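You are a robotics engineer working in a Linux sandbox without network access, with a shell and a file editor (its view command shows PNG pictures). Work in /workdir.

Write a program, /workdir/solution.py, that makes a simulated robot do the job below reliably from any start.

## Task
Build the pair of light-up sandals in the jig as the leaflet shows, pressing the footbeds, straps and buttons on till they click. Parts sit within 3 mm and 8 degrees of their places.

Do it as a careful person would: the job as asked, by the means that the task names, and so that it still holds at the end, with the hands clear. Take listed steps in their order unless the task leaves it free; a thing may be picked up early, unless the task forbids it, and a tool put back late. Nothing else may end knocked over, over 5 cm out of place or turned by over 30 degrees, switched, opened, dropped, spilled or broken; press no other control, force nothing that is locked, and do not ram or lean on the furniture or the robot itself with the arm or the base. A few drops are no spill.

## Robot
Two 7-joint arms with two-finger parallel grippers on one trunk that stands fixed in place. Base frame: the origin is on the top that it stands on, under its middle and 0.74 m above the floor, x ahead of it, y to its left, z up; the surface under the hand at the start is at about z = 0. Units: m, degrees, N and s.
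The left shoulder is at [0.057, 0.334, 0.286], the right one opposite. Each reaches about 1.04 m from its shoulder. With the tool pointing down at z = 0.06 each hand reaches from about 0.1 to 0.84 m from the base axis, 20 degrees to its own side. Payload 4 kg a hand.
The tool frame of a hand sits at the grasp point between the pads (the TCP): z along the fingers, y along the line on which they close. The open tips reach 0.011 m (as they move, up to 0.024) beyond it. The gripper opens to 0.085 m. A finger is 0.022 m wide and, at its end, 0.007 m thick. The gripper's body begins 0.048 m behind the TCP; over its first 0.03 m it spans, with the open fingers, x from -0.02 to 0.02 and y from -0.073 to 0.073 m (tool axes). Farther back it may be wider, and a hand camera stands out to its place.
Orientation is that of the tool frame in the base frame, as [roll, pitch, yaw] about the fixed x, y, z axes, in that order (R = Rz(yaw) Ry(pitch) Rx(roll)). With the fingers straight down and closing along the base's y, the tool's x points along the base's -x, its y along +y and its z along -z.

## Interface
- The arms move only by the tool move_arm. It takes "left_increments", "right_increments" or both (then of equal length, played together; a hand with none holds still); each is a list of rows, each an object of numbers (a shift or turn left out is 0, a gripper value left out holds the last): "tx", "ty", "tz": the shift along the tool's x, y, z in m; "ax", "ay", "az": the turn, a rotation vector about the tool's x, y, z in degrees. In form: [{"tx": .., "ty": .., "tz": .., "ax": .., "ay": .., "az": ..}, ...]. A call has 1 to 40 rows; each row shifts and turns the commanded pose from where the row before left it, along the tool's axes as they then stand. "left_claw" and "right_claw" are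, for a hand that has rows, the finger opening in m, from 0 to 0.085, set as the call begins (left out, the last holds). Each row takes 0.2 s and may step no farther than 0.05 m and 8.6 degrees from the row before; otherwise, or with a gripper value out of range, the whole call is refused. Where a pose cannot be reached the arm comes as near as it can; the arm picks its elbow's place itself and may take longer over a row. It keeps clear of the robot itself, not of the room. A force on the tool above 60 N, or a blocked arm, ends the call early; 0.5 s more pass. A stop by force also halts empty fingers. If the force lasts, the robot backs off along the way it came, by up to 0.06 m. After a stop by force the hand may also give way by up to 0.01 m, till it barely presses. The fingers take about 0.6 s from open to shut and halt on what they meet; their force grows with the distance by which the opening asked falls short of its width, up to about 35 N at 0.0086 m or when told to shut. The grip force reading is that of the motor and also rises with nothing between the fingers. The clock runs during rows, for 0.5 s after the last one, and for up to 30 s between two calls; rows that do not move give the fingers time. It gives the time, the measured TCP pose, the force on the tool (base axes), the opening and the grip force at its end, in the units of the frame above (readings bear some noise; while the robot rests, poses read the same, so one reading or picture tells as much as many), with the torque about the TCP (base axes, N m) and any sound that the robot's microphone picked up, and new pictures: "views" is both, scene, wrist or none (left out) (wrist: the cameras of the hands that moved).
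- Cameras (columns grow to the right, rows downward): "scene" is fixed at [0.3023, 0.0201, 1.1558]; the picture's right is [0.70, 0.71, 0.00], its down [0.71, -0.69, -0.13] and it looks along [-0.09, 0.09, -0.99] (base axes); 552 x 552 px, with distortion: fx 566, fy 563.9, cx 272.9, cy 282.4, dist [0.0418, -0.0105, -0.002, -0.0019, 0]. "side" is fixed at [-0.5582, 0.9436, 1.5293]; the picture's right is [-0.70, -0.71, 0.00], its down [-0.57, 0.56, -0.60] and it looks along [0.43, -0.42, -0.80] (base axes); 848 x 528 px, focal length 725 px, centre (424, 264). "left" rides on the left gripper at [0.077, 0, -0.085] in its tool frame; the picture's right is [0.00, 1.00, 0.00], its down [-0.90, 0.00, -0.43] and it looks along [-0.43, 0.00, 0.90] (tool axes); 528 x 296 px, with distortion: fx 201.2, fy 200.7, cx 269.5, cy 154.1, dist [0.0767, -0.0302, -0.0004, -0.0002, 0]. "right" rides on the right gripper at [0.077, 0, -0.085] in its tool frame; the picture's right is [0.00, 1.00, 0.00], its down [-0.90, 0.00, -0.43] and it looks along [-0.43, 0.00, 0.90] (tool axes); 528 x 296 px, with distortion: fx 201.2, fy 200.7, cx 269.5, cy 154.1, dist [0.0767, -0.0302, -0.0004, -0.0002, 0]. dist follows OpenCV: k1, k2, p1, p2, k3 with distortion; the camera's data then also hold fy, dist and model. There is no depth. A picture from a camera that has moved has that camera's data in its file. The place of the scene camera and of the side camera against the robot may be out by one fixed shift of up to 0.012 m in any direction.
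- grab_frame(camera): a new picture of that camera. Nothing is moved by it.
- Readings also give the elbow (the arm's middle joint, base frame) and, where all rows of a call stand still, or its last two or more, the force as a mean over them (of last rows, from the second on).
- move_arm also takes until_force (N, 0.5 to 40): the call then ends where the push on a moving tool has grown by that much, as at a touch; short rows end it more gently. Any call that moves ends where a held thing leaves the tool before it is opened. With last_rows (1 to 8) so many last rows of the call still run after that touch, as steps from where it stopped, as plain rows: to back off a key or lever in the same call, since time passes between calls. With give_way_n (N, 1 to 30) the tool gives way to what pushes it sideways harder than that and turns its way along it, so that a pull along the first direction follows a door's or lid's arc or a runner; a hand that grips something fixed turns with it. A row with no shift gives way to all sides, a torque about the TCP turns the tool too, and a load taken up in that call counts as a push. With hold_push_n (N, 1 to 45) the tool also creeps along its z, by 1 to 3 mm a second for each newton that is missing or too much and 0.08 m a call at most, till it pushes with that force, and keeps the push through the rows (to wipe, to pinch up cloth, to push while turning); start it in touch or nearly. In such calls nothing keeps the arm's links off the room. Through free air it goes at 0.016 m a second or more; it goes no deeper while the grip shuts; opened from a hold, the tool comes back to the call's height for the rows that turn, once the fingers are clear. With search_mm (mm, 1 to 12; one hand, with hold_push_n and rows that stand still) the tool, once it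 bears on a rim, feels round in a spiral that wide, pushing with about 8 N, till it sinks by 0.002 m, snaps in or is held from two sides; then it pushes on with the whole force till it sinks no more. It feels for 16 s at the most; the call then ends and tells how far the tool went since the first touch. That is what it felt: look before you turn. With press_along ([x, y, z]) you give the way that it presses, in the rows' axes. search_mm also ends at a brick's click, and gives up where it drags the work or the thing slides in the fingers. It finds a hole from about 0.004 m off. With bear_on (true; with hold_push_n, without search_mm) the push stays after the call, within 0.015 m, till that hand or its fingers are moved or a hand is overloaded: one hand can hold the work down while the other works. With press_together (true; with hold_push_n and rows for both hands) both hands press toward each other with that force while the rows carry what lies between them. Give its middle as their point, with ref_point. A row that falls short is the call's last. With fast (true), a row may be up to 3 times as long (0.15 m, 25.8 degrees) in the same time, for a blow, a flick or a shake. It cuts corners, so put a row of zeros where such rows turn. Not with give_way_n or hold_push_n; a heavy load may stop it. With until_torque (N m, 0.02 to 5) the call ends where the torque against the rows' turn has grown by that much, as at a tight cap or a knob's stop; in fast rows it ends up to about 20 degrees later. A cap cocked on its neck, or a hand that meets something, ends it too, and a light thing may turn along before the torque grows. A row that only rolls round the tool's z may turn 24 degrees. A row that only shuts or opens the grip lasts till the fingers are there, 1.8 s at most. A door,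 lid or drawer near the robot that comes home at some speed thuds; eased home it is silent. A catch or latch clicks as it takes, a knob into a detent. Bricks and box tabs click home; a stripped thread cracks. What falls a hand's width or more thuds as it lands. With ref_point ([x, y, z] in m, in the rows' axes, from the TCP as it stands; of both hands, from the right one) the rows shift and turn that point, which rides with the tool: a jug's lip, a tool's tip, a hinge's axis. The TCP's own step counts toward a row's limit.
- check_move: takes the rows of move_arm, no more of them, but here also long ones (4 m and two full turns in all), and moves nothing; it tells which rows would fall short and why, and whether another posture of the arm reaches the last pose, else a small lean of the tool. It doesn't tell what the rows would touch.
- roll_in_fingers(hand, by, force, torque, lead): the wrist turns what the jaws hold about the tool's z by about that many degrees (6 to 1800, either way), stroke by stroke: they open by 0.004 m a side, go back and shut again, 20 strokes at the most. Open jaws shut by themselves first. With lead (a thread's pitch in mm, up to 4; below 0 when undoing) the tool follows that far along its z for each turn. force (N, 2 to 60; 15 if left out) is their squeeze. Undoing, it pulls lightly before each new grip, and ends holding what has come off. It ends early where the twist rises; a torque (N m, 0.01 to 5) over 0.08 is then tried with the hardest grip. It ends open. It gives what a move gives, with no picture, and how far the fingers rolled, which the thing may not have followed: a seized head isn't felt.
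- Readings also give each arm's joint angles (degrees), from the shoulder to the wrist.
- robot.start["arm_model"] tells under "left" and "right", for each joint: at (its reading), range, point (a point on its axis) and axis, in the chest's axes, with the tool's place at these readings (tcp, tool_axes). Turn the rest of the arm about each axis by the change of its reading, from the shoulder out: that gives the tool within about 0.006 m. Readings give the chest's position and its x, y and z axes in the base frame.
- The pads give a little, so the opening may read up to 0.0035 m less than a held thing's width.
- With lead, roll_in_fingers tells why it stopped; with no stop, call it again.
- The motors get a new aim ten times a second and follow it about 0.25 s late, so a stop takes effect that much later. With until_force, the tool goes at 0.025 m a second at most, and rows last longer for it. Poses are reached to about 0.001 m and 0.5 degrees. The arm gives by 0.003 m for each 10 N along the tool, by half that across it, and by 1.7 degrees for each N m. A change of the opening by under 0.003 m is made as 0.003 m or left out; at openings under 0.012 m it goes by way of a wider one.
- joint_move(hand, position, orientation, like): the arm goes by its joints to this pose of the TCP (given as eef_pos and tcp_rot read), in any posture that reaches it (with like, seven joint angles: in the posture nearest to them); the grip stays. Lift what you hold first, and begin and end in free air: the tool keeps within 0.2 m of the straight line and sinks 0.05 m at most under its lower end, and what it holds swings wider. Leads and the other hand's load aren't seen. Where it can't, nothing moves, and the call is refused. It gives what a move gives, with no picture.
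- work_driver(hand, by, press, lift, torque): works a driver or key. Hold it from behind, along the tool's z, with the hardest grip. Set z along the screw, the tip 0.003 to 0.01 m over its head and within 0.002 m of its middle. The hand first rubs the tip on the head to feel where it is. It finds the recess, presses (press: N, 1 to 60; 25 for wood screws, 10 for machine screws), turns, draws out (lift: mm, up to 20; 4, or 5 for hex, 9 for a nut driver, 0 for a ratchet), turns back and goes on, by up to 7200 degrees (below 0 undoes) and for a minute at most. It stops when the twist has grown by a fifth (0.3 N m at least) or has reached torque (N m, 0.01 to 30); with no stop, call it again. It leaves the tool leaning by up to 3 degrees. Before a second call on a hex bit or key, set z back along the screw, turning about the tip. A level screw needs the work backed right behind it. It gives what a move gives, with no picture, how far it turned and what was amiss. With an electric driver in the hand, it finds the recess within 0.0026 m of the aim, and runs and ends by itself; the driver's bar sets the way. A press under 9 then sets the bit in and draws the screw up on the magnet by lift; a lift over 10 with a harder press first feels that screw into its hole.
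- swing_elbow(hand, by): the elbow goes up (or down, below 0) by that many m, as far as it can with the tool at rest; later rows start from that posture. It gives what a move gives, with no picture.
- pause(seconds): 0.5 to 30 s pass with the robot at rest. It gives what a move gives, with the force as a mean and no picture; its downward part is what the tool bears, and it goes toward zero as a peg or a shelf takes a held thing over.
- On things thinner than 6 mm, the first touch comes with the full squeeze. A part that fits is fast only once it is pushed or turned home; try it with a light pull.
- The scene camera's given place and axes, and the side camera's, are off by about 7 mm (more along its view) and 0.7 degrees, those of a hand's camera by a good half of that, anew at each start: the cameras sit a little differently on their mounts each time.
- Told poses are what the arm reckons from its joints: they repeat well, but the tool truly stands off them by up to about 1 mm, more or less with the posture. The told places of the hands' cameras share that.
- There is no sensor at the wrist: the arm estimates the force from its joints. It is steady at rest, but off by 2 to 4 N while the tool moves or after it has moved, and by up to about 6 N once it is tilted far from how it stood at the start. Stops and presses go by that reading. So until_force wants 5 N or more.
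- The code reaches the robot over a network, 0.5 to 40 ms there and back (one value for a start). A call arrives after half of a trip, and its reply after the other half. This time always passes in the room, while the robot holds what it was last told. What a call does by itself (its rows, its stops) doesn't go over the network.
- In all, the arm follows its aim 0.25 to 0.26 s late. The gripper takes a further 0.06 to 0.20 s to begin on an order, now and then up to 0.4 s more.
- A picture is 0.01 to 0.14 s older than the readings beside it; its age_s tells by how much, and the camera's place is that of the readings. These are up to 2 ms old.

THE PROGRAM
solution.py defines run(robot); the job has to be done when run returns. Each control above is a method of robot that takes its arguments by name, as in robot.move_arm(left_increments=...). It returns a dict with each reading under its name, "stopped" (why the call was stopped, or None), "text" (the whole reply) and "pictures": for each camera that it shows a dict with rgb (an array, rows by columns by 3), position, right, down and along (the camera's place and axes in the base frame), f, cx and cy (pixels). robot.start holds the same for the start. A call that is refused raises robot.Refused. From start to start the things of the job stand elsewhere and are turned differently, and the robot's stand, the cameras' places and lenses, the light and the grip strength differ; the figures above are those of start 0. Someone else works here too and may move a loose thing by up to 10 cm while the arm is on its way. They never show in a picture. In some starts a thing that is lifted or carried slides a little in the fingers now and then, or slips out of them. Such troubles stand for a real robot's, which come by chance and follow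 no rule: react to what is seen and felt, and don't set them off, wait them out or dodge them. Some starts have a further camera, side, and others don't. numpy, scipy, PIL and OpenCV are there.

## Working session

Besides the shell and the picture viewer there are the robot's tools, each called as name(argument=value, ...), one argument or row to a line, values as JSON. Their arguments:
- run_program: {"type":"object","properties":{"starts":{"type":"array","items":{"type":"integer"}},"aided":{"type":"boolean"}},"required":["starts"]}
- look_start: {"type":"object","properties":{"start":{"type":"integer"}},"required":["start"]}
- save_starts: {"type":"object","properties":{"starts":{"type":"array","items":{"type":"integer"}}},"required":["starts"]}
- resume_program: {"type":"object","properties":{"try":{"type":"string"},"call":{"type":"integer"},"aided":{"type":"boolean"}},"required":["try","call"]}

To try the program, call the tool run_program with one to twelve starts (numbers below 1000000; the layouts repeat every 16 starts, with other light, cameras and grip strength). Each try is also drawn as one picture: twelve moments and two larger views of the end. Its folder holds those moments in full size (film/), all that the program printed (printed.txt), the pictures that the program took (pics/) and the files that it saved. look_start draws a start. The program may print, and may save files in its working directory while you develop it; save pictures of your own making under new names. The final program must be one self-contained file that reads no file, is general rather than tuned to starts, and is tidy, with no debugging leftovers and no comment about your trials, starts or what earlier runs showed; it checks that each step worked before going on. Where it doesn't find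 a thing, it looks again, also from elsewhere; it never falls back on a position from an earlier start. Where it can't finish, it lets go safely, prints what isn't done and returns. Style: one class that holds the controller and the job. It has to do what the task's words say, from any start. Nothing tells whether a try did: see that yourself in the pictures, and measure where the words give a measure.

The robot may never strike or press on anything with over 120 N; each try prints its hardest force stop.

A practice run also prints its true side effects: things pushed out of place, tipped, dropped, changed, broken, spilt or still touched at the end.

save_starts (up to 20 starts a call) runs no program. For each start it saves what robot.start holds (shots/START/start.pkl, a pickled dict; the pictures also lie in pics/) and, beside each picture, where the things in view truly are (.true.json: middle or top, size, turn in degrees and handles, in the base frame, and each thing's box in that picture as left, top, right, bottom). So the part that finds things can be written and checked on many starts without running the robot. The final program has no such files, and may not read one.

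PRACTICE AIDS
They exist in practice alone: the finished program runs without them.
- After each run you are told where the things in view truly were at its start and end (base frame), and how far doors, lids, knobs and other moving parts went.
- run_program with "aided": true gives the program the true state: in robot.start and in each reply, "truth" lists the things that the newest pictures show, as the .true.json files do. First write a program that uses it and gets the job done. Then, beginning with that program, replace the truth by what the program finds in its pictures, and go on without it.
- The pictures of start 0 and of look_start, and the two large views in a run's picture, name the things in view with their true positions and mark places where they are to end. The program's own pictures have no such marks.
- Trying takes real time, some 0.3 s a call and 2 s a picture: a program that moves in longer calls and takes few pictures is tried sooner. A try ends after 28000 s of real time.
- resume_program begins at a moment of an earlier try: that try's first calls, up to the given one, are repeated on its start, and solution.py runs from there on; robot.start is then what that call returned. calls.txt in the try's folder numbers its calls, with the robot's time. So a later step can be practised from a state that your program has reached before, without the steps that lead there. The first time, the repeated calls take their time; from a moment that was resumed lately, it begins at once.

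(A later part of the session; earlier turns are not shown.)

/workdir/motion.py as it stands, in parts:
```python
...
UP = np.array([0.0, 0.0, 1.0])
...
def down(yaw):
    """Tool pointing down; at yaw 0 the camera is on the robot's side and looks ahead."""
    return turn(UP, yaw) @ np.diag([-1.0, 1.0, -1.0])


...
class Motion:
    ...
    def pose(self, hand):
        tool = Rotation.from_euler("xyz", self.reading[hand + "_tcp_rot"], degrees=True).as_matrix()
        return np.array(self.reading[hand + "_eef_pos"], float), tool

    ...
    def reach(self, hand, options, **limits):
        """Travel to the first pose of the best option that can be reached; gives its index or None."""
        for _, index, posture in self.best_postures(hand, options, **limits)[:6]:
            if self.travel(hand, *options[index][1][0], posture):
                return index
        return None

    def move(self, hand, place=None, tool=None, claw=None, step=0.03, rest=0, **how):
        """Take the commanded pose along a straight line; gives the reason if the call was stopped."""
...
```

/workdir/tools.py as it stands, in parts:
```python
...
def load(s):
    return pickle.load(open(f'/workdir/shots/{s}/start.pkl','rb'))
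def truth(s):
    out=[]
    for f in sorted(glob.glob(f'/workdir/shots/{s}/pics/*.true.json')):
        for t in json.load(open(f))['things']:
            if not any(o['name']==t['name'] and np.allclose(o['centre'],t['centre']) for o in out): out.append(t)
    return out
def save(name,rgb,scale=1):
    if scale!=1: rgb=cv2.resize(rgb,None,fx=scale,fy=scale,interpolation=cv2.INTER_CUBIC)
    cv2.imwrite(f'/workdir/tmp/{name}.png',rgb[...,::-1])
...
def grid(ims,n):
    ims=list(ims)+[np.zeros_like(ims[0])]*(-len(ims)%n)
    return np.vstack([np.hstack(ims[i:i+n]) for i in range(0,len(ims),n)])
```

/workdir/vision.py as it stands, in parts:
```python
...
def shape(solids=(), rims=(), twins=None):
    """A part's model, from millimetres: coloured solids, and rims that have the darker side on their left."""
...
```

View /workdir/tmp/scenes1.png

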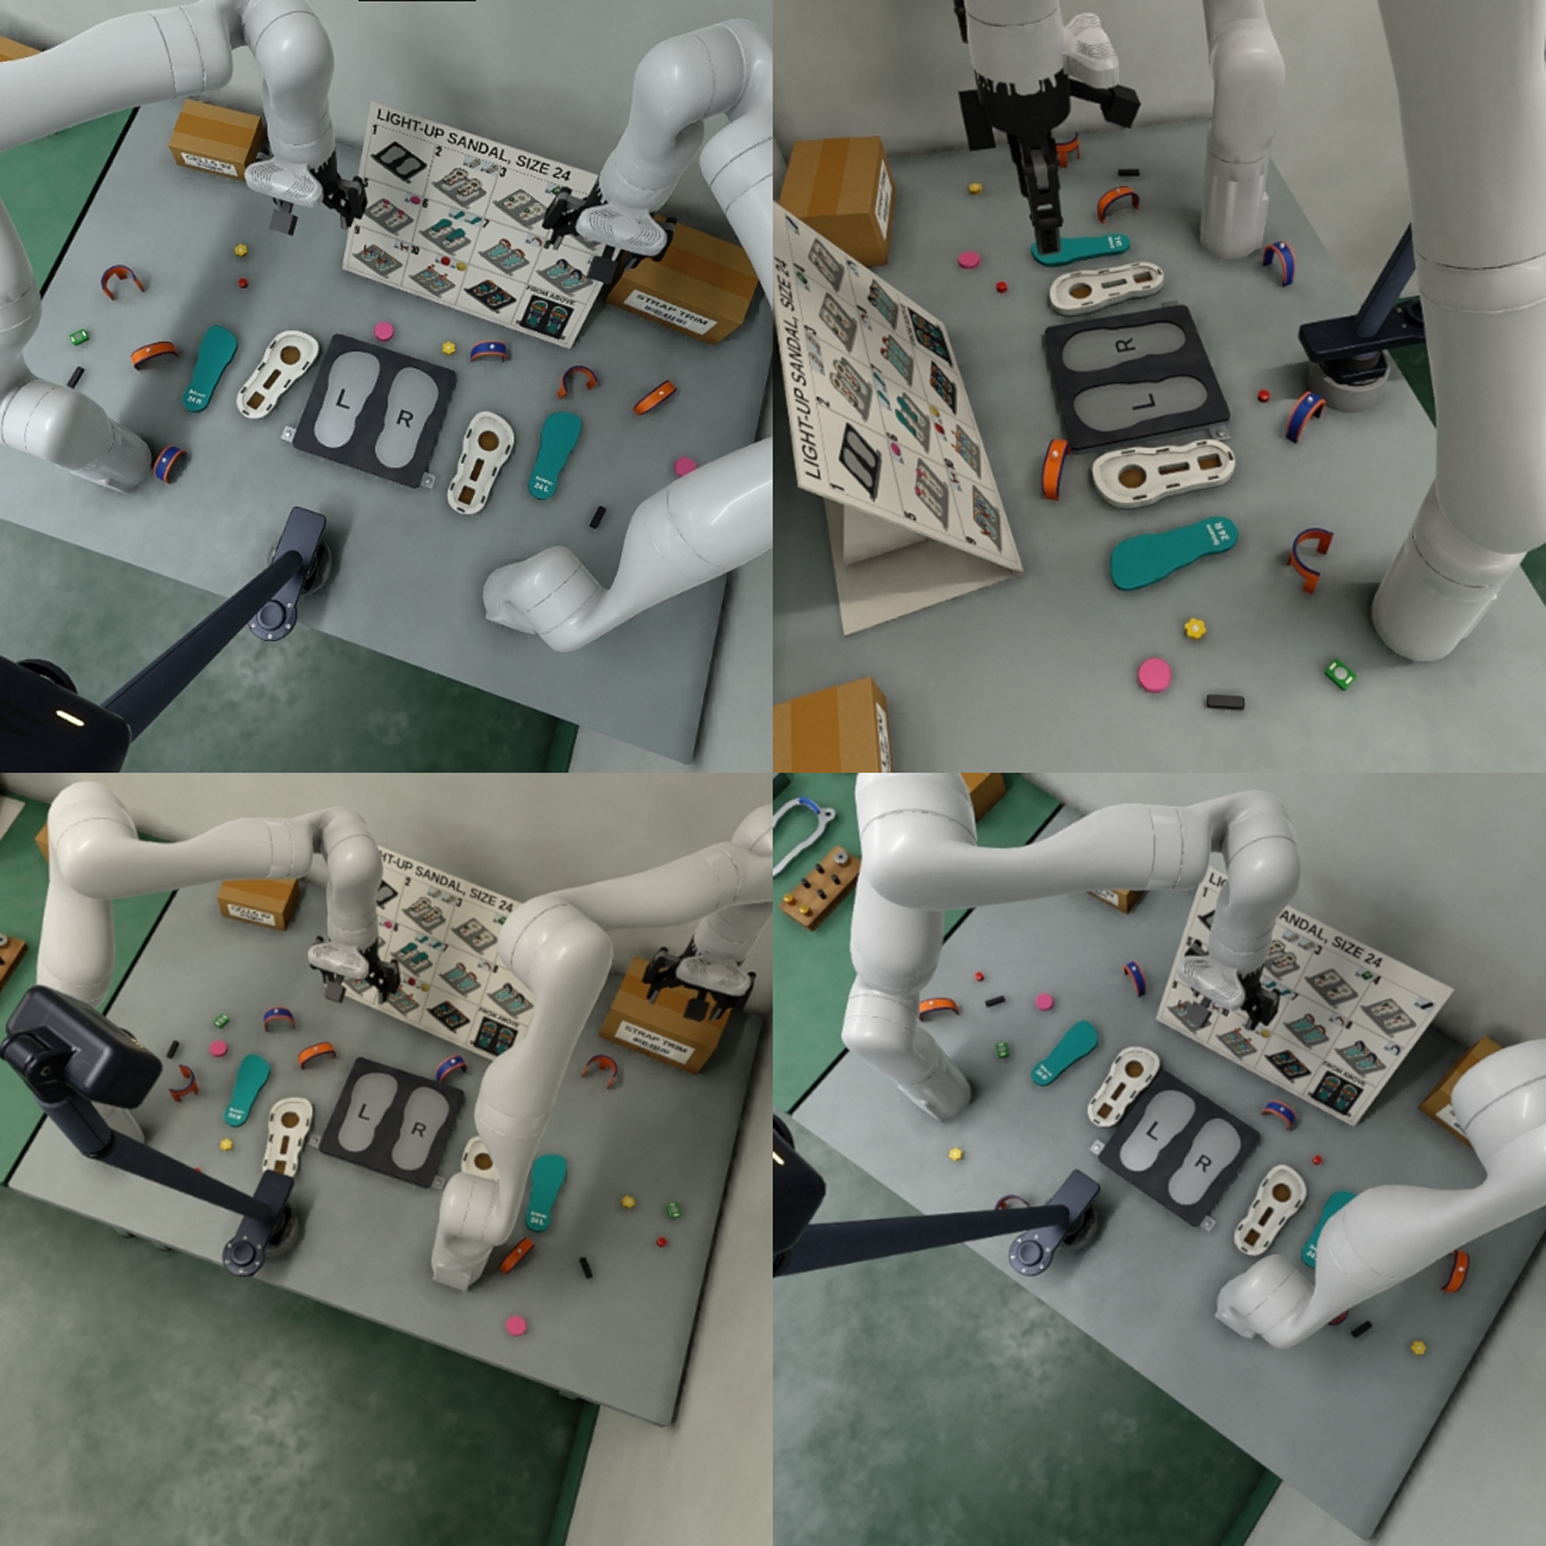

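```bash
cd /workdir && python3 -c "
import tools,numpy as np
ims=[tools.load(s)['pictures']['left']['rgb'] for s in range(16)]
import cv2
ims=[cv2.resize(i,None,fx=.7,fy=.7,interpolation=cv2.INTER_AREA) for i in ims]
tools.save('a',tools.grid(ims,4))
for s in range(16):
    p=tools.load(s)['pictures']
    print(s,[(k,v['position'].round(2).tolist(),round(v['f']),v['rgb'].shape[:2]) for k,v in p.items() if k in('scene','side')], np.round(tools.load(s)['left_eef_pos'],2),np.round(tools.load(s)['right_eef_pos'],2))
"; cat runs/005_start0/calls.txt | head -20; ls runs/005_start0/pics | head -5
```

```text
0 [('scene', [0.3, 0.02, 1.16], 566, (552, 552)), ('side', [-0.56, 0.94, 1.53], 725, (528, 848))] [0.47 0.27 0.31] [ 0.45 -0.11  0.3 ]
1 [('scene', [-0.21, 0.3, 1.45], 667, (552, 552)), ('side', [-0.25, 1.08, 0.95], 725, (528, 848))] [0.41 0.22 0.3 ] [ 0.5  -0.21  0.29]
2 [('scene', [0.02, 0.03, 1.16], 457, (552, 552)), ('side', [-0.43, 0.93, 0.99], 725, (528, 848))] [0.45 0.3  0.27] [ 0.44 -0.11  0.24]
3 [('scene', [-0.27, 0.0, 1.47], 573, (552, 552)), ('side', [-0.93, 0.83, 1.21], 725, (528, 848))] [ 0.38 -0.    0.27] [ 0.47 -0.41  0.34]
4 [('scene', [-0.02, -0.14, 1.15], 507, (552, 552)), ('side', [-0.48, 0.74, 1.02], 725, (528, 848))] [0.45 0.11 0.29] [ 0.48 -0.26  0.33]
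5 [('scene', [0.42, 0.6, 0.79], 550, (552, 552)), ('side', [-0.6, 0.55, 1.01], 725, (528, 848))] [ 0.38 -0.02  0.34] [ 0.4  -0.55  0.29]
6 [('scene', [-0.35, -0.33, 1.39], 584, (552, 552)), ('side', [0.48, 0.84, 0.98], 725, (528, 848))] [ 0.37 -0.03  0.25] [ 0.46 -0.53  0.34]
7 [('scene', [-0.06, -0.22, 1.14], 460, (552, 552)), ('side', [-0.91, 0.84, 1.18], 725, (528, 848))] [ 0.37 -0.05  0.27] [ 0.46 -0.57  0.27]
8 [('scene', [0.04, 0.28, 1.15], 527, (552, 552)), ('side', [-0.16, 0.93, 1.16], 717, (528, 848))] [0.46 0.43 0.32] [ 0.37 -0.06  0.34]
9 [('scene', [-0.13, -0.23, 1.14], 482, (552, 552)), ('side', [-0.01, 0.54, 0.9], 478, (528, 848))] [ 0.54 -0.02  0.29] [ 0.42 -0.63  0.27]
10 [('scene', [-0.07, 0.0, 1.15], 531, (552, 552)), ('side', [0.6, 0.71, 0.67], 520, (528, 848))] [ 0.54 -0.09  0.26] [ 0.44 -0.46  0.24]
11 [('scene', [0.5, 0.25, 1.53], 640, (552, 552)), ('side', [-0.31, 0.99, 0.93], 652, (528, 848))] [0.54 0.03 0.34] [ 0.47 -0.46  0.32]
12 [('scene', [0.18, 0.16, 1.19], 586, (552, 552)), ('side', [-0.48, 0.85, 1.57], 725, (528, 848))] [0.44 0.31 0.29] [ 0.45 -0.09  0.28]
13 [('scene', [-0.39, 0.79, 1.19], 745, (552, 552)), ('side', [0.37, 1.12, 0.96], 725, (528, 848))] [ 0.37 -0.06  0.34] [ 0.43 -0.45  0.29]
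14 [('scene', [0.15, 0.5, 1.51], 694, (552, 552)), ('side', [-0.1, -0.07, 1.18], 725, (528, 848))] [0.44 0.15 0.35] [ 0.42 -0.19  0.34]
15 [('scene', [-0.12, 0.22, 1.13], 418, (552, 552)), ('side', [0.3, 0.98, 0.78], 494, (528, 848))] [0.44 0.61 0.26] [0.37 0.04 0.32]
1 2.0 s joint_move
2 4.9 s joint_move
3 7.8 s joint_move
4 7.8 s grab_frame
5 10.7 s joint_move
6 10.7 s grab_frame
7 13.7 s joint_move
8 13.7 s grab_frame
9 16.8 s joint_move
10 16.8 s grab_frame
11 19.9 s joint_move
12 19.9 s grab_frame
13 22.9 s joint_move
14 22.9 s grab_frame
15 25.9 s joint_move
16 25.9 s grab_frame
17 28.4 s joint_move
18 30.6 s joint_move
19 30.6 s grab_frame
20 33.1 s joint_move
000_left.json
000_left.png
000_right.json
000_right.png
000_scene.json
```

```bash
cd /workdir && cat > solution.py <<'EOF'
import sys,pickle; sys.path.insert(0,'/workdir')
from motion import *
np.set_printoptions(precision=2,suppress=True,linewidth=200)
def run(robot):
    m=Motion(robot); m.bench=(0.275,0.175,0); h='left'
    print(m.reach('right',[(0,[(np.array([0.36,-0.27,0.36]),down(0))])]))
    def log(tag):
        p,R=m.pose(h); r=m.reading
        print(tag,'aim',m.aim[h][0]*1e3,'err',(p-m.aim[h][0])*1e3,'rot',Rotation.from_matrix(R@m.aim[h][1].T).as_rotvec(degrees=True),'F',r['left_contact_force'],'w',r['left_gripper_width'],r['left_finger_force'],r['stopped'],'t',r['time'])
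    for x,y,yaw in ((0.42,0.32,0),(0.2,-0.02,90)):
        p=np.array([x,y,0.13]); print(m.reach(h,[(0,[(p,down(yaw))])],floor=0.02)); log('hover')
        m.move(h,claw=0.02,rest=3); log('claw')
        for z in (0.06,0.045,0.04,0.035,0.032,0.03):
            m.move(h,[x,y,z]); log('down')
        m.move(h,[x,y,0.01],step=0.001,until_force=5); log('touch'); print(m.reading['text'])
        print([k for k in m.reading])
        m.move(h,rest=3); log('rest')
        for k in range(4):
            m.move(h,m.aim[h][0]-0.001*UP,rest=2); log('push')
        for k in range(7):
            m.move(h,m.aim[h][0]+0.001*UP,rest=2); log('back')
        m.move(h,[x,y,0.04]); log('up')
        for d in [(3,0)]*5+[(-3,0)]*5+[(0,3)]*5+[(0,-3)]*5:
            m.move(h,m.aim[h][0]+np.r_[d,0]*1e-4); log('step')
        m.move(h,[x,y,0.028]); log('down')
        m.move(h,rest=10,hold_push_n=10); log('push10'); print(m.reading['text'][:400])
        m.move(h,rest=10,hold_push_n=25); log('push25')
        m.move(h,[x,y,0.13]); log('up')
EOF
```

```text
(no output)
```

run_program(
  starts=[0],
)

```text
start 0: the program ran to its end; ended at 107 s after 95 calls; force stops 0; side effects: none; picture: runs/006_start0/film.png
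truly, at the start (base frame, m): left outsole middle [0.219, 0.353, 0.009], turned -96.0 degrees; light module middle [0.244, 0.709, 0.004], turned -136.0 degrees; arch shank middle [0.336, 0.633, 0.004], turned -110.0 degrees; ball cushion middle [0.079, 0.432, 0.004], turned -171.0 degrees; right outsole middle [0.334, 0.018, 0.009], turned -98.0 degrees; light module middle [0.378, -0.252, 0.004], turned -174.0 degrees; arch shank middle [0.331, -0.254, 0.004], turned -91.0 degrees; ball cushion middle [0.098, -0.084, 0.004], turned 46.0 degrees; left footbed middle [0.271, -0.118, 0.005], turned -94.0 degrees; toe strap middle [0.116, 0.641, 0.025], turned -154.0 degrees; flower button middle [0.387, 0.501, 0.005], turned -124.0 degrees; instep strap middle [0.418, 0.196, 0.03], turned -137.0 degrees; round button middle [0.449, 0.099, 0.005], turned -141.0 degrees; heel strap middle [0.432, 0.434, 0.023], turned -68.0 degrees; right footbed middle [0.268, 0.486, 0.005], turned -61.0 degrees; toe strap middle [0.509, -0.094, 0.025], turned 177.0 degrees
truly, at the end (base frame, m): left outsole middle [0.219, 0.353, 0.009], turned -96.0 degrees; light module middle [0.244, 0.709, 0.004], turned -136.0 degrees; arch shank middle [0.336, 0.633, 0.004], turned -110.0 degrees; ball cushion middle [0.079, 0.432, 0.004], turned -171.0 degrees; right outsole middle [0.334, 0.018, 0.009], turned -98.0 degrees; light module middle [0.378, -0.252, 0.004], turned -174.0 degrees; arch shank middle [0.331, -0.254, 0.004], turned -91.0 degrees; left footbed middle [0.271, -0.118, 0.005], turned -94.0 degrees; toe strap middle [0.116, 0.641, 0.025], turned -154.0 degrees; flower button middle [0.387, 0.501, 0.005], turned -124.0 degrees; instep strap middle [0.418, 0.196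, 0.03], turned -137.0 degrees; round button middle [0.449, 0.099, 0.005], turned -141.0 degrees; heel strap middle [0.432, 0.434, 0.023], turned -68.0 degrees; right footbed middle [0.268, 0.486, 0.005], turned -61.0 degrees; toe strap middle [0.509, -0.094, 0.025], turned 177.0 degrees; flower button middle [0.234, -0.329, 0.005], turned 114.0 degrees
 [201.2 -20.   40. ] err [ 0.3 -0.4 -0.1] rot [0. 0. 0.] F [-0.8, -0.7, 0.6] w 0.0201 0.0 None t 89.1
step aim [200.9 -20.   40. ] err [ 0.6 -0.3 -0.1] rot [0. 0. 0.] F [-0.9, -0.7, 0.5] w 0.0201 0.0 None t 89.8
step aim [200.6 -20.   40. ] err [ 0.   0.6 -0.2] rot [0. 0. 0.] F [-0.9, -0.5, 0.5] w 0.0201 0.0 None t 90.6
step aim [200.3 -20.   40. ] err [ 0.3  0.6 -0.2] rot [0. 0. 0.] F [-0.9, -0.5, 0.5] w 0.0201 0.0 None t 91.3
step aim [200. -20.  40.] err [ 0.1 -0.2 -0.3] rot [0. 0. 0.] F [-1.0, -0.5, 0.3] w 0.0201 0.1 None t 92.0
step aim [200.  -19.7  40. ] err [ 0.1 -0.5 -0.4] rot [0. 0. 0.] F [-1.0, -0.5, 0.3] w 0.0201 0.0 None t 92.7
step aim [200.  -19.4  40. ] err [ 0.8 -0.  -0.2] rot [0. 0. 0.] F [-1.6, -0.5, 0.1] w 0.0201 0.1 None t 93.4
step aim [200.  -19.1  40. ] err [ 0.1  0.3 -0.2] rot [0. 0. 0.] F [-1.8, -1.1, -0.3] w 0.0201 0.1 None t 94.1
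step aim [200.  -18.8  40. ] err [ 0.1 -0.  -0.2] rot [0. 0. 0.] F [-1.9, -1.1, -0.3] w 0.0201 0.0 None t 94.8
step aim [200.  -18.5  40. ] err [ 0.1 -0.2 -0.3] rot [0. 0. 0.] F [-1.9, -1.0, -0.4] w 0.0201 0.1 None t 95.5
step aim [200.  -18.8  40. ] err [ 0.1 -0.  -0.3] rot [0. 0. 0.] F [-1.9, -1.0, -0.4] w 0.0201 0.0 None t 96.2
step aim [200.  -19.1  40. ] err [ 0.1  0.3 -0.3] rot [0. 0. 0.] F [-1.9, -1.1, -0.4] w 0.0201 0.2 None t 97.0
step aim [200.  -19.4  40. ] err [ 0.1  0.6 -0.3] rot [0. 0. 0.] F [-1.9, -1.1, -0.4] w 0.0201 0.0 None t 97.7
step aim [200.  -19.7  40. ] err [ 0.7  0.3 -0.2] rot [0. 0. 0.] F [-2.1, -0.8, -0.6] w 0.0201 0.2 None t 98.4
step aim [200. -20.  40.] err [ 0.6  0.6 -0.3] rot [0. 0. 0.] F [-2.1, -0.9, -0.5] w 0.0201 0.1 None t 99.1
down aim [200. -20.  28.] err [ 0.   0.8 -0.4] rot [0. 0. 0.] F [-1.9, -1.7, -0.9] w 0.0201 0.1 None t 99.8
push10 aim [200. -20.  28.] err [-0.2  1.  -4.1] rot [ 0.1 -0.1  0. ] F [-2.1, 0.2, 10.2] w 0.0201 0.0 None t 102.5
time: 102.5
left_eef_pos: [0.1998, -0.019, 0.0239]
left_tcp_rot: [180.0, -0.1, -90.2]
left_contact_force: [-2.1, 0.2, 10.2]
left_mean force: [-2.19, 0.25, 9.31]
left_wrist_torque: [0.3, 0.0, 0.01]
left_gripper_width: 0.0201
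left_finger_force: 0.0
left_joint angles: [58.0, 38.0, -13.8, 119.7, 20.6, 24.5, 2.4]
left_elbow: [0.2019, 0.1144, 0.618]
right_eef_pos: [0.3599, -0.2701, 0.3601]
right_tcp_rot
push25 aim [200. -20.  28.] err [ 0.   1.  -4.2] rot [ 0.1 -0.   0. ] F [-3.0, 3.2, 24.7] w 0.0204 1.5 None t 105.2
up aim [200. -20. 130.] err [  0.    0.  -14.6] rot [-0.1 -0.1  0. ] F [-2.4, -1.5, 0.4] w 0.0201 0.1 None t 106.5
```

```bash
cd /workdir && grep -v -E '^(right_|chest|left_joint|left_elbow)' runs/006_start0/printed.txt | cut -c1-170 | head -130
```

```text
0
0
hover aim [420. 320. 130.] err [-0.2  0.1 -0.2] rot [ 0.1 -0.2  0. ] F [-1.9, -0.7, -0.4] w 0.0852 0.1 None t 7.4
claw aim [420. 320. 130.] err [0.  0.1 0. ] rot [ 0.1 -0.2  0.1] F [-1.9, -0.6, -0.4] w 0.0201 0.2 None t 9.3
down aim [420. 320.  60.] err [ 0.  -0.5 -0.7] rot [-0.   0.1  0. ] F [-1.0, -0.1, 0.0] w 0.0201 0.1 None t 10.4
down aim [420. 320.  45.] err [-0.4  0.5 -0.4] rot [-0.   0.1  0.1] F [-1.4, 0.2, -0.7] w 0.0201 0.1 None t 11.2
down aim [420. 320.  40.] err [ 0.3  0.  -0.1] rot [-0. -0.  0.] F [-0.9, -0.3, 0.0] w 0.0201 0.0 None t 11.9
down aim [420. 320.  35.] err [0.2 0.2 0.4] rot [0.1 0.  0. ] F [-1.3, -0.7, 0.3] w 0.0201 0.0 None t 12.6
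down aim [420. 320.  32.] err [0.  0.1 0. ] rot [-0.   0.1  0.1] F [-0.5, -0.6, 0.8] w 0.0201 0.0 None t 13.3
down aim [420. 320.  30.] err [-0.3  0.  -0.5] rot [-0. -0.  0.] F [-0.8, -0.5, 0.8] w 0.0201 0.0 None t 14.0
touch aim [419.9 320.   24. ] err [0. 0. 0.] rot [0. 0. 0.] F [-1.2, 0.2, 1.2] w 0.0201 0.0 stopped in row 10 (left hand): the force on the tool changed by as much as was
time: 16.5
left_eef_pos: [0.4199, 0.32, 0.024]
left_tcp_rot: [-180.0, 0.0, -180.0]
left_contact_force: [-1.2, 0.2, 1.2]
left_wrist_torque: [-0.01, -0.08, 0.17]
left_gripper_width: 0.0201
left_finger_force: 0.0
left joints allow a turn about the tool's z of: [60.0, -360.0]
stopped in row 10 (left hand): the force on the tool changed by as much as was asked; the commanded pose now lies on the row's line, as far along as the tool got
['stopped', 'text', 'time', 'left_eef_pos', 'left_tcp_rot', 'left_contact_force', 'left_wrist_torque', 'left_gripper_width', 'left_finger_force', 'left_joint angles', 'le
rest aim [419.9 320.   24. ] err [0. 0. 0.] rot [ 0.  -0.   0.1] F [-1.3, 0.2, 0.9] w 0.0201 0.1 None t 17.8
push aim [419.9 320.   23. ] err [0. 0. 1.] rot [0. 0. 0.] F [-1.7, 0.2, 3.5] w 0.0201 0.1 None t 18.9
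push aim [419.9 320.   22. ] err [0. 0. 2.] rot [0. 0. 0.] F [-2.3, 0.2, 6.1] w 0.0201 0.1 None t 20.0
push aim [419.9 320.   21. ] err [0. 0. 3.] rot [0. 0. 0.] F [-2.9, 0.3, 8.6] w 0.0201 0.0 None t 21.1
push aim [419.9 320.   20. ] err [0. 0. 4.] rot [0. 0. 0.] F [-3.3, 0.4, 11.1] w 0.0201 0.1 None t 22.2
back aim [419.9 320.   21. ] err [0. 0. 3.] rot [0. 0. 0.] F [-2.9, 0.2, 8.6] w 0.0201 0.1 None t 23.3
back aim [419.9 320.   22. ] err [0. 0. 2.] rot [0. 0. 0.] F [-2.3, 0.3, 6.1] w 0.0201 0.0 None t 24.4
back aim [419.9 320.   23. ] err [0. 0. 1.] rot [0. 0. 0.] F [-1.8, 0.2, 3.8] w 0.0201 0.0 None t 25.6
back aim [419.9 320.   24. ] err [-0.1  0.   0. ] rot [ 0.  -0.   0.1] F [-1.3, 0.0, 0.8] w 0.0201 0.2 None t 26.7
back aim [419.9 320.   25. ] err [ 0.2  0.  -0.2] rot [ 0.  -0.   0.1] F [-1.4, -0.5, 0.3] w 0.0201 0.0 None t 27.8
back aim [419.9 320.   26. ] err [ 0.1 -0.1 -0. ] rot [ 0.  -0.   0.1] F [-1.2, -0.5, 0.1] w 0.0201 0.1 None t 28.9
back aim [419.9 320.   27. ] err [ 0.1 -0.1 -0. ] rot [ 0.  -0.   0.1] F [-0.9, -0.9, -0.3] w 0.0201 0.0 None t 30.0
up aim [420. 320.  40.] err [-0.6 -0.3 -0.5] rot [0. 0. 0.] F [-1.6, -0.4, -1.2] w 0.0201 0.1 None t 31.5
step aim [420.3 320.   40. ] err [-0.1  0.6 -0.3] rot [ 0.  -0.   0.1] F [-2.0, -0.1, -0.9] w 0.0201 0.0 None t 32.9
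step aim [420.6 320.   40. ] err [ 0.5 -0.3 -0.3] rot [0. 0. 0.] F [-2.3, -0.2, -0.9] w 0.0201 0.1 None t 33.6
step aim [420.9 320.   40. ] err [ 0.1 -0.2 -0.4] rot [ 0.  -0.   0.1] F [-2.3, -0.2, -0.9] w 0.0201 0.0 None t 34.3
step aim [421.2 320.   40. ] err [-0.2 -0.2 -0.4] rot [ 0.  -0.   0.1] F [-2.4, -0.1, -0.9] w 0.0201 0.0 None t 35.0
step aim [421.5 320.   40. ] err [-0.5 -0.2 -0.4] rot [ 0.  -0.   0.1] F [-2.3, -0.2, -0.9] w 0.0201 0.0 None t 35.8
step aim [421.2 320.   40. ] err [-0.2 -0.2 -0.4] rot [ 0.  -0.   0.1] F [-2.3, -0.2, -1.0] w 0.0201 0.1 None t 36.5
step aim [420.9 320.   40. ] err [ 0.1 -0.2 -0.4] rot [ 0.  -0.   0.1] F [-2.2, -0.2, -1.0] w 0.0201 0.1 None t 37.2
step aim [420.6 320.   40. ] err [ 0.4 -0.2 -0.4] rot [ 0.  -0.   0.1] F [-2.3, -0.2, -1.0] w 0.0201 0.0 None t 37.9
step aim [420.3 320.   40. ] err [ 0.7 -0.2 -0.4] rot [ 0.  -0.   0.1] F [-2.3, -0.2, -1.0] w 0.0201 0.1 None t 38.6
step aim [420. 320.  40.] err [ 0.   0.5 -0.5] rot [ 0.  -0.   0.1] F [-2.5, 0.0, -0.7] w 0.0201 0.1 None t 39.3
step aim [420.  320.3  40. ] err [ 0.1  0.1 -0.4] rot [ 0.  -0.   0.1] F [-2.5, 0.0, -0.7] w 0.0201 0.0 None t 40.0
step aim [420.  320.6  40. ] err [ 0.1 -0.2 -0.4] rot [ 0.  -0.   0.1] F [-2.5, 0.0, -0.7] w 0.0201 0.2 None t 40.7
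step aim [420.  320.9  40. ] err [ 0.1 -0.5 -0.4] rot [ 0.  -0.   0.1] F [-2.5, 0.0, -0.7] w 0.0201 0.1 None t 41.5
step aim [420.  321.2  40. ] err [ 0.1 -0.8 -0.4] rot [ 0.  -0.   0.1] F [-2.5, 0.0, -0.7] w 0.0201 0.0 None t 42.2
step aim [420.  321.5  40. ] err [-0.5 -0.4 -0.5] rot [ 0.  -0.   0.1] F [-2.4, 0.2, -1.2] w 0.0201 0.0 None t 42.9
step aim [420.  321.2  40. ] err [-0.4 -0.2 -0.4] rot [ 0.  -0.   0.1] F [-2.4, 0.3, -1.1] w 0.0201 0.0 None t 43.6
step aim [420.  320.9  40. ] err [-0.4  0.1 -0.5] rot [ 0.  -0.   0.1] F [-2.4, 0.2, -1.2] w 0.0201 0.0 None t 44.3
step aim [420.  320.6  40. ] err [ 0.3 -0.1 -0.3] rot [0. 0. 0.] F [-2.3, -0.2, -0.8] w 0.0201 0.1 None t 45.0
step aim [420.  320.3  40. ] err [ 0.2  0.3 -0.4] rot [ 0.  -0.   0.1] F [-2.3, -0.2, -0.8] w 0.0201 0.2 None t 45.7
step aim [420. 320.  40.] err [ 0.2  0.6 -0.4] rot [ 0.  -0.   0.1] F [-2.3, -0.2, -0.7] w 0.0201 0.1 None t 46.4
down aim [420. 320.  28.] err [-0.2  0.  -0.3] rot [-0.   0.1  0.1] F [-1.8, -1.1, -1.4] w 0.0201 0.1 None t 47.1
push10 aim [420. 320.  28.] err [-0.1 -0.5 -4. ] rot [0. 0. 0.] F [-3.4, -0.7, 9.6] w 0.0201 0.1 None t 49.8
time: 49.8
left_eef_pos: [0.4199, 0.3195, 0.024]
left_tcp_rot: [-180.0, 0.0, -180.0]
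left_contact_force: [-3.4, -0.7, 9.6]
left_mean force: [-3.08, -1.0, 8.82]
left_wrist_torque: [0.07, -0.05, 0.0]
left_gripper_width: 0.0201
left_finger_force: 0.1
push25 aim [420. 320.  28.] err [-0.1 -0.7 -4.1] rot [ 0.1 -0.1  0. ] F [-5.2, -1.4, 24.4] w 0.0207 1.3 None t 52.5
up aim [420. 320. 130.] err [  0.3  -0.4 -14.6] rot [ 0.1 -0.1  0.1] F [-1.6, -0.1, -1.2] w 0.0201 0.0 None t 53.9
0
hover aim [200. -20. 130.] err [ 0.2  0.2 -0.2] rot [-0.2  0.1 -0.2] F [-1.5, 0.1, -2.0] w 0.0201 0.0 None t 62.3
claw aim [200. -20. 130.] err [ 0.3  0.2 -0.3] rot [-0.2  0.1 -0.2] F [-1.6, 0.1, -1.9] w 0.0201 0.2 None t 63.6
down aim [200. -20.  60.] err [-0.2  0.3  0. ] rot [-0.2  0.1 -0.2] F [-1.6, -0.3, -0.5] w 0.0201 0.0 None t 64.7
down aim [200. -20.  45.] err [-0.2  0.5  0.2] rot [-0.2  0.1 -0.2] F [-0.2, -0.7, 0.0] w 0.0201 0.1 None t 65.4
down aim [200. -20.  40.] err [ 0.1 -0.1  0. ] rot [-0.3  0.1 -0.1] F [0.1, -0.7, 0.2] w 0.0201 0.0 None t 66.1
down aim [200. -20.  35.] err [-0.1  0.3  0.2] rot [-0.2  0.1 -0.2] F [-0.6, -0.1, 0.1] w 0.0201 0.1 None t 66.8
down aim [200. -20.  32.] err [-0.2  0.5 -0.4] rot [-0.2  0.1 -0.2] F [-1.1, 0.0, -0.1] w 0.0201 0.0 None t 67.5
down aim [200. -20.  30.] err [0.2 0.  0.8] rot [-0.2  0.1 -0.2] F [-1.2, 0.1, 0.0] w 0.0201 0.2 None t 68.3
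touch aim [199.8 -20.1  23.9] err [0. 0. 0.] rot [0. 0. 0.] F [-2.3, 0.2, 1.2] w 0.0201 0.1 stopped in row 9 (left hand): the force on the tool changed by as much as was 
time: 70.7
left_eef_pos: [0.1998, -0.0201, 0.0239]
left_tcp_rot: [179.9, -0.2, -90.2]
left_contact_force: [-2.3, 0.2, 1.2]
left_wrist_torque: [-0.06, -0.28, 0.08]
left_gripper_width: 0.0201
left_finger_force: 0.1
left joints allow a turn about the tool's z of: [220.0, -250.0]
stopped in row 9 (left hand): the force on the tool changed by as much as was asked; the commanded pose now lies on the row's line, as far along as the tool got
['stopped', 'text', 'time', 'left_eef_pos', 'left_tcp_rot', 'left_contact_force', 'left_wrist_torque', 'left_gripper_width', 'left_finger_force', 'left_joint angles', 'le
rest aim [199.8 -20.1  23.9] err [0.2 0.  0. ] rot [0. 0. 0.] F [-2.1, 0.4, 1.0] w 0.0201 0.1 None t 72.0
push aim [199.8 -20.1  22.9] err [ 0.2 -0.1  1. ] rot [0. 0. 0.] F [-2.1, 0.8, 3.2] w 0.0201 0.0 None t 73.1
push aim [199.8 -20.1  21.9] err [ 0.2 -0.1  1.9] rot [ 0.1 -0.1  0. ] F [-2.4, 1.2, 5.7] w 0.0201 0.2 None t 74.2
push aim [199.8 -20.1  20.9] err [ 0.2 -0.1  2.9] rot [ 0.1 -0.1  0. ] F [-2.6, 1.7, 8.2] w 0.0201 0.1 None t 75.3
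push aim [199.8 -20.1  19.9] err [ 0.2 -0.1  3.9] rot [ 0.1 -0.1  0. ] F [-2.8, 2.2, 10.6] w 0.0201 0.1 None t 76.4
back aim [199.8 -20.1  20.9] err [ 0.2 -0.1  2.9] rot [ 0.1 -0.1  0. ] F [-2.6, 1.8, 8.3] w 0.0201 0.0 None t 77.5
back aim [199.8 -20.1  21.9] err [ 0.2 -0.1  1.9] rot [ 0.1 -0.1  0. ] F [-2.5, 1.3, 5.8] w 0.0201 0.1 None t 78.6
back aim [199.8 -20.1  22.9] err [ 0.2 -0.1  1. ] rot [0. 0. 0.] F [-2.2, 0.8, 3.6] w 0.0201 0.0 None t 79.7
back aim [199.8 -20.1  23.9] err [ 0.2 -0.1  0. ] rot [0. 0. 0.] F [-2.0, 0.2, 0.8] w 0.0201 0.0 None t 80.8
back aim [199.8 -20.1  24.9] err [ 0.1 -0.1 -0. ] rot [0. 0. 0.] F [-1.9, 0.3, 0.0] w 0.0201 0.0 None t 82.0
back aim [199.8 -20.1  25.9] err [ 0.2 -0.1 -0. ] rot [0. 0. 0.] F [-2.3, 0.2, -0.3] w 0.0201 0.0 None t 83.1
back aim [199.8 -20.1  26.9] err [ 0.2 -0.1 -0. ] rot [0. 0. 0.] F [-2.1, 0.0, -0.9] w 0.0201 0.0 None t 84.2
up aim [200. -20.  40.] err [ 0.1 -0.4 -0.1] rot [-0.1 -0.1  0. ] F [-0.7, -0.1, -0.3] w 0.0201 0.0 None t 84.9
step aim [200.3 -20.   40. ] err [-0.4 -0.2 -0.1] rot [0. 0. 0.] F [-0.7, -0.1, -0.3] w 0.0201 0.0 None t 85.6
step aim [200.6 -20.   40. ] err [ 0.2  0.6 -0.1] rot [0. 0. 0.] F [-0.8, -0.2, -0.1] w 0.0201 0.0 None t 86.3
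step aim [200.9 -20.   40. ] err [-0.1  0.6  0. ] rot [0. 0. 0.] F [-0.8, -0.2, -0.1] w 0.0201 0.1 None t 87.0
step aim [201.2 -20.   40. ] err [ 0.3 -0.3 -0.1] rot [0. 0. 0.] F [-0.9, -0.7, 0.5] w 0.0201 0.0 None t 87.7
step aim [201.5 -20.   40. ] err [ 0.  -0.3 -0.1] rot [0. 0. 0.] F [-0.8, -0.7, 0.5] w 0.0201 0.2 None t 88.4
step aim [201.2 -20.   40. ] err [ 0.3 -0.4 -0.1] rot [0. 0. 0.] F [-0.8, -0.7, 0.6] w 0.0201 0.0 None t 89.1
step aim [200.9 -20.   40. ] err [ 0.6 -0.3 -0.1] rot [0. 0. 0.] F [-0.9, -0.7, 0.5] w 0.0201 0.0 None t 89.8
step aim [200.6 -20.   40. ] err [ 0.   0.6 -0.2] rot [0. 0. 0.] F [-0.9, -0.5, 0.5] w 0.0201 0.0 None t 90.6
step aim [200.3 -20.   40. ] err [ 0.3  0.6 -0.2] rot [0. 0. 0.] F [-0.9, -0.5, 0.5] w 0.0201 0.0 None t 91.3
step aim [200. -20.  40.] err [ 0.1 -0.2 -0.3] rot [0. 0. 0.] F [-1.0, -0.5, 0.3] w 0.0201 0.1 None t 92.0
step aim [200.  -19.7  40. ] err [ 0.1 -0.5 -0.4] rot [0. 0. 0.] F [-1.0, -0.5, 0.3] w 0.0201 0.0 None t 92.7
step aim [200.  -19.4  40. ] err [ 0.8 -0.  -0.2] rot [0. 0. 0.] F [-1.6, -0.5, 0.1] w 0.0201 0.1 None t 93.4
step aim [200.  -19.1  40. ] err [ 0.1  0.3 -0.2] rot [0. 0. 0.] F [-1.8, -1.1, -0.3] w 0.0201 0.1 None t 94.1
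step aim [200.  -18.8  40. ] err [ 0.1 -0.  -0.2] rot [0. 0. 0.] F [-1.9, -1.1, -0.3] w 0.0201 0.0 None t 94.8
step aim [200.  -18.5  40. ] err [ 0.1 -0.2 -0.3] rot [0. 0. 0.] F [-1.9, -1.0, -0.4] w 0.0201 0.1 None t 95.5
step aim [200.  -18.8  40. ] err [ 0.1 -0.  -0.3] rot [0. 0. 0.] F [-1.9, -1.0, -0.4] w 0.0201 0.0 None t 96.2
step aim [200.  -19.1  40. ] err [ 0.1  0.3 -0.3] rot [0. 0. 0.] F [-1.9, -1.1, -0.4] w 0.0201 0.2 None t 97.0
step aim [200.  -19.4  40. ] err [ 0.1  0.6 -0.3] rot [0. 0. 0.] F [-1.9, -1.1, -0.4] w 0.0201 0.0 None t 97.7
step aim [200.  -19.7  40. ] err [ 0.7  0.3 -0.2] rot [0. 0. 0.] F [-2.1, -0.8, -0.6] w 0.0201 0.2 None t 98.4
step aim [200. -20.  40.] err [ 0.6  0.6 -0.3] rot [0. 0. 0.] F [-2.1, -0.9, -0.5] w 0.0201 0.1 None t 99.1
down aim [200. -20.  28.] err [ 0.   0.8 -0.4] rot [0. 0. 0.] F [-1.9, -1.7, -0.9] w 0.0201 0.1 None t 99.8
push10 aim [200. -20.  28.] err [-0.2  1.  -4.1] rot [ 0.1 -0.1  0. ] F [-2.1, 0.2, 10.2] w 0.0201 0.0 None t 102.5
time: 102.5
left_eef_pos: [0.1998, -0.019, 0.0239]
left_tcp_rot: [180.0, -0.1, -90.2]
left_contact_force: [-2.1, 0.2, 10.2]
left_mean force: [-2.19, 0.25, 9.31]
left_wrist_torque: [0.3, 0.0, 0.01]
left_gripper_width: 0.0201
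left_finger_force: 0.0
push25 aim [200. -20.  28.] err [ 0.   1.  -4.2] rot [ 0.1 -0.   0. ] F [-3.0, 3.2, 24.7] w 0.0204 1.5 None t 105.2
```

```bash
cd /workdir
python3 - <<'EOF'
import sys; sys.path.insert(0,'/workdir')
import tools, numpy as np
np.set_printoptions(precision=3,suppress=True,linewidth=200)
s=tools.load(0)
print(np.array(s['arm_model']['left']['range']))
allp=[]
for k in range(16):
    T=tools.truth(k)
    o=[t for t in T if 'outsole' in t['name']]
    c=np.mean([t['centre'] for t in o],0)
    P=np.array([t['centre'] for t in T])[:,:2]
    d=np.linalg.norm(P[:,None]-P[None],axis=2)+np.eye(len(P))
    print(k,len(T),c[:2],'x',P[:,0].min(),P[:,0].max(),'y rel',(P[:,1]-c[1]).min().round(2),(P[:,1]-c[1]).max().round(2),'min d',d.min().round(3),[ (t['name'][:5],t['centre'][:2],t['yaw']) for t in o])
EOF
```

```text
[[-175.  175.]
 [-126.  126.]
 [-175.  175.]
 [   2.  145.]
 [-175.  175.]
 [-117.  117.]
 [-175.  175.]]
0 16 [0.277 0.185] x 0.079 0.509 y rel -0.44 0.52 min d 0.047 [('left ', [0.219, 0.353], -96.0), ('right', [0.334, 0.018], -98.0)]
1 16 [0.294 0.078] x 0.009 0.493 y rel -0.57 0.51 min d 0.075 [('left ', [0.272, 0.24], -92.0), ('right', [0.316, -0.083], -91.0)]
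2 16 [0.19  0.073] x -0.006 0.396 y rel -0.42 0.51 min d 0.058 [('left ', [0.221, 0.24], -84.0), ('right', [0.158, -0.094], -116.0)]
3 16 [ 0.247 -0.068] x -0.067 0.457 y rel -0.55 0.53 min d 0.074 [('left ', [0.22, 0.098], -91.0), ('right', [0.274, -0.233], -87.0)]
4 16 [ 0.259 -0.038] x 0.079 0.475 y rel -0.5 0.52 min d 0.063 [('left ', [0.277, 0.146], -105.0), ('right', [0.241, -0.221], -95.0)]
5 16 [ 0.274 -0.085] x 0.082 0.468 y rel -0.46 0.45 min d 0.064 [('left ', [0.274, 0.087], -91.0), ('right', [0.274, -0.257], -86.0)]
6 16 [ 0.191 -0.139] x -0.014 0.395 y rel -0.52 0.46 min d 0.062 [('left ', [0.169, 0.041], -79.0), ('right', [0.212, -0.318], -86.0)]
7 16 [ 0.238 -0.103] x -0.043 0.446 y rel -0.49 0.54 min d 0.061 [('left ', [0.258, 0.072], -88.0), ('right', [0.218, -0.277], -89.0)]
8 16 [0.259 0.069] x 0.094 0.467 y rel -0.53 0.53 min d 0.048 [('left ', [0.237, 0.232], -96.0), ('right', [0.281, -0.094], -86.0)]
9 16 [ 0.24  -0.189] x 0.011 0.429 y rel -0.5 0.56 min d 0.067 [('left ', [0.209, -0.016], -100.0), ('right', [0.271, -0.362], -106.0)]
10 16 [ 0.211 -0.121] x 0.11 0.456 y rel -0.54 0.54 min d 0.074 [('left ', [0.191, 0.047], -83.0), ('right', [0.23, -0.29], -81.0)]
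11 16 [ 0.299 -0.042] x 0.084 0.529 y rel -0.49 0.56 min d 0.065 [('left ', [0.304, 0.146], -85.0), ('right', [0.295, -0.229], -90.0)]
12 16 [0.324 0.086] x 0.043 0.545 y rel -0.57 0.5 min d 0.052 [('left ', [0.302, 0.261], -93.0), ('right', [0.346, -0.089], -108.0)]
13 16 [ 0.264 -0.037] x 0.028 0.51 y rel -0.41 0.56 min d 0.085 [('left ', [0.297, 0.143], -105.0), ('right', [0.23, -0.216], -91.0)]
14 16 [0.255 0.022] x 0.088 0.498 y rel -0.53 0.54 min d 0.052 [('left ', [0.244, 0.216], -92.0), ('right', [0.266, -0.173], -89.0)]
15 16 [0.236 0.181] x 0.028 0.451 y rel -0.42 0.52 min d 0.069 [('left ', [0.311, 0.357], -99.0), ('right', [0.161, 0.006], -112.0)]
```

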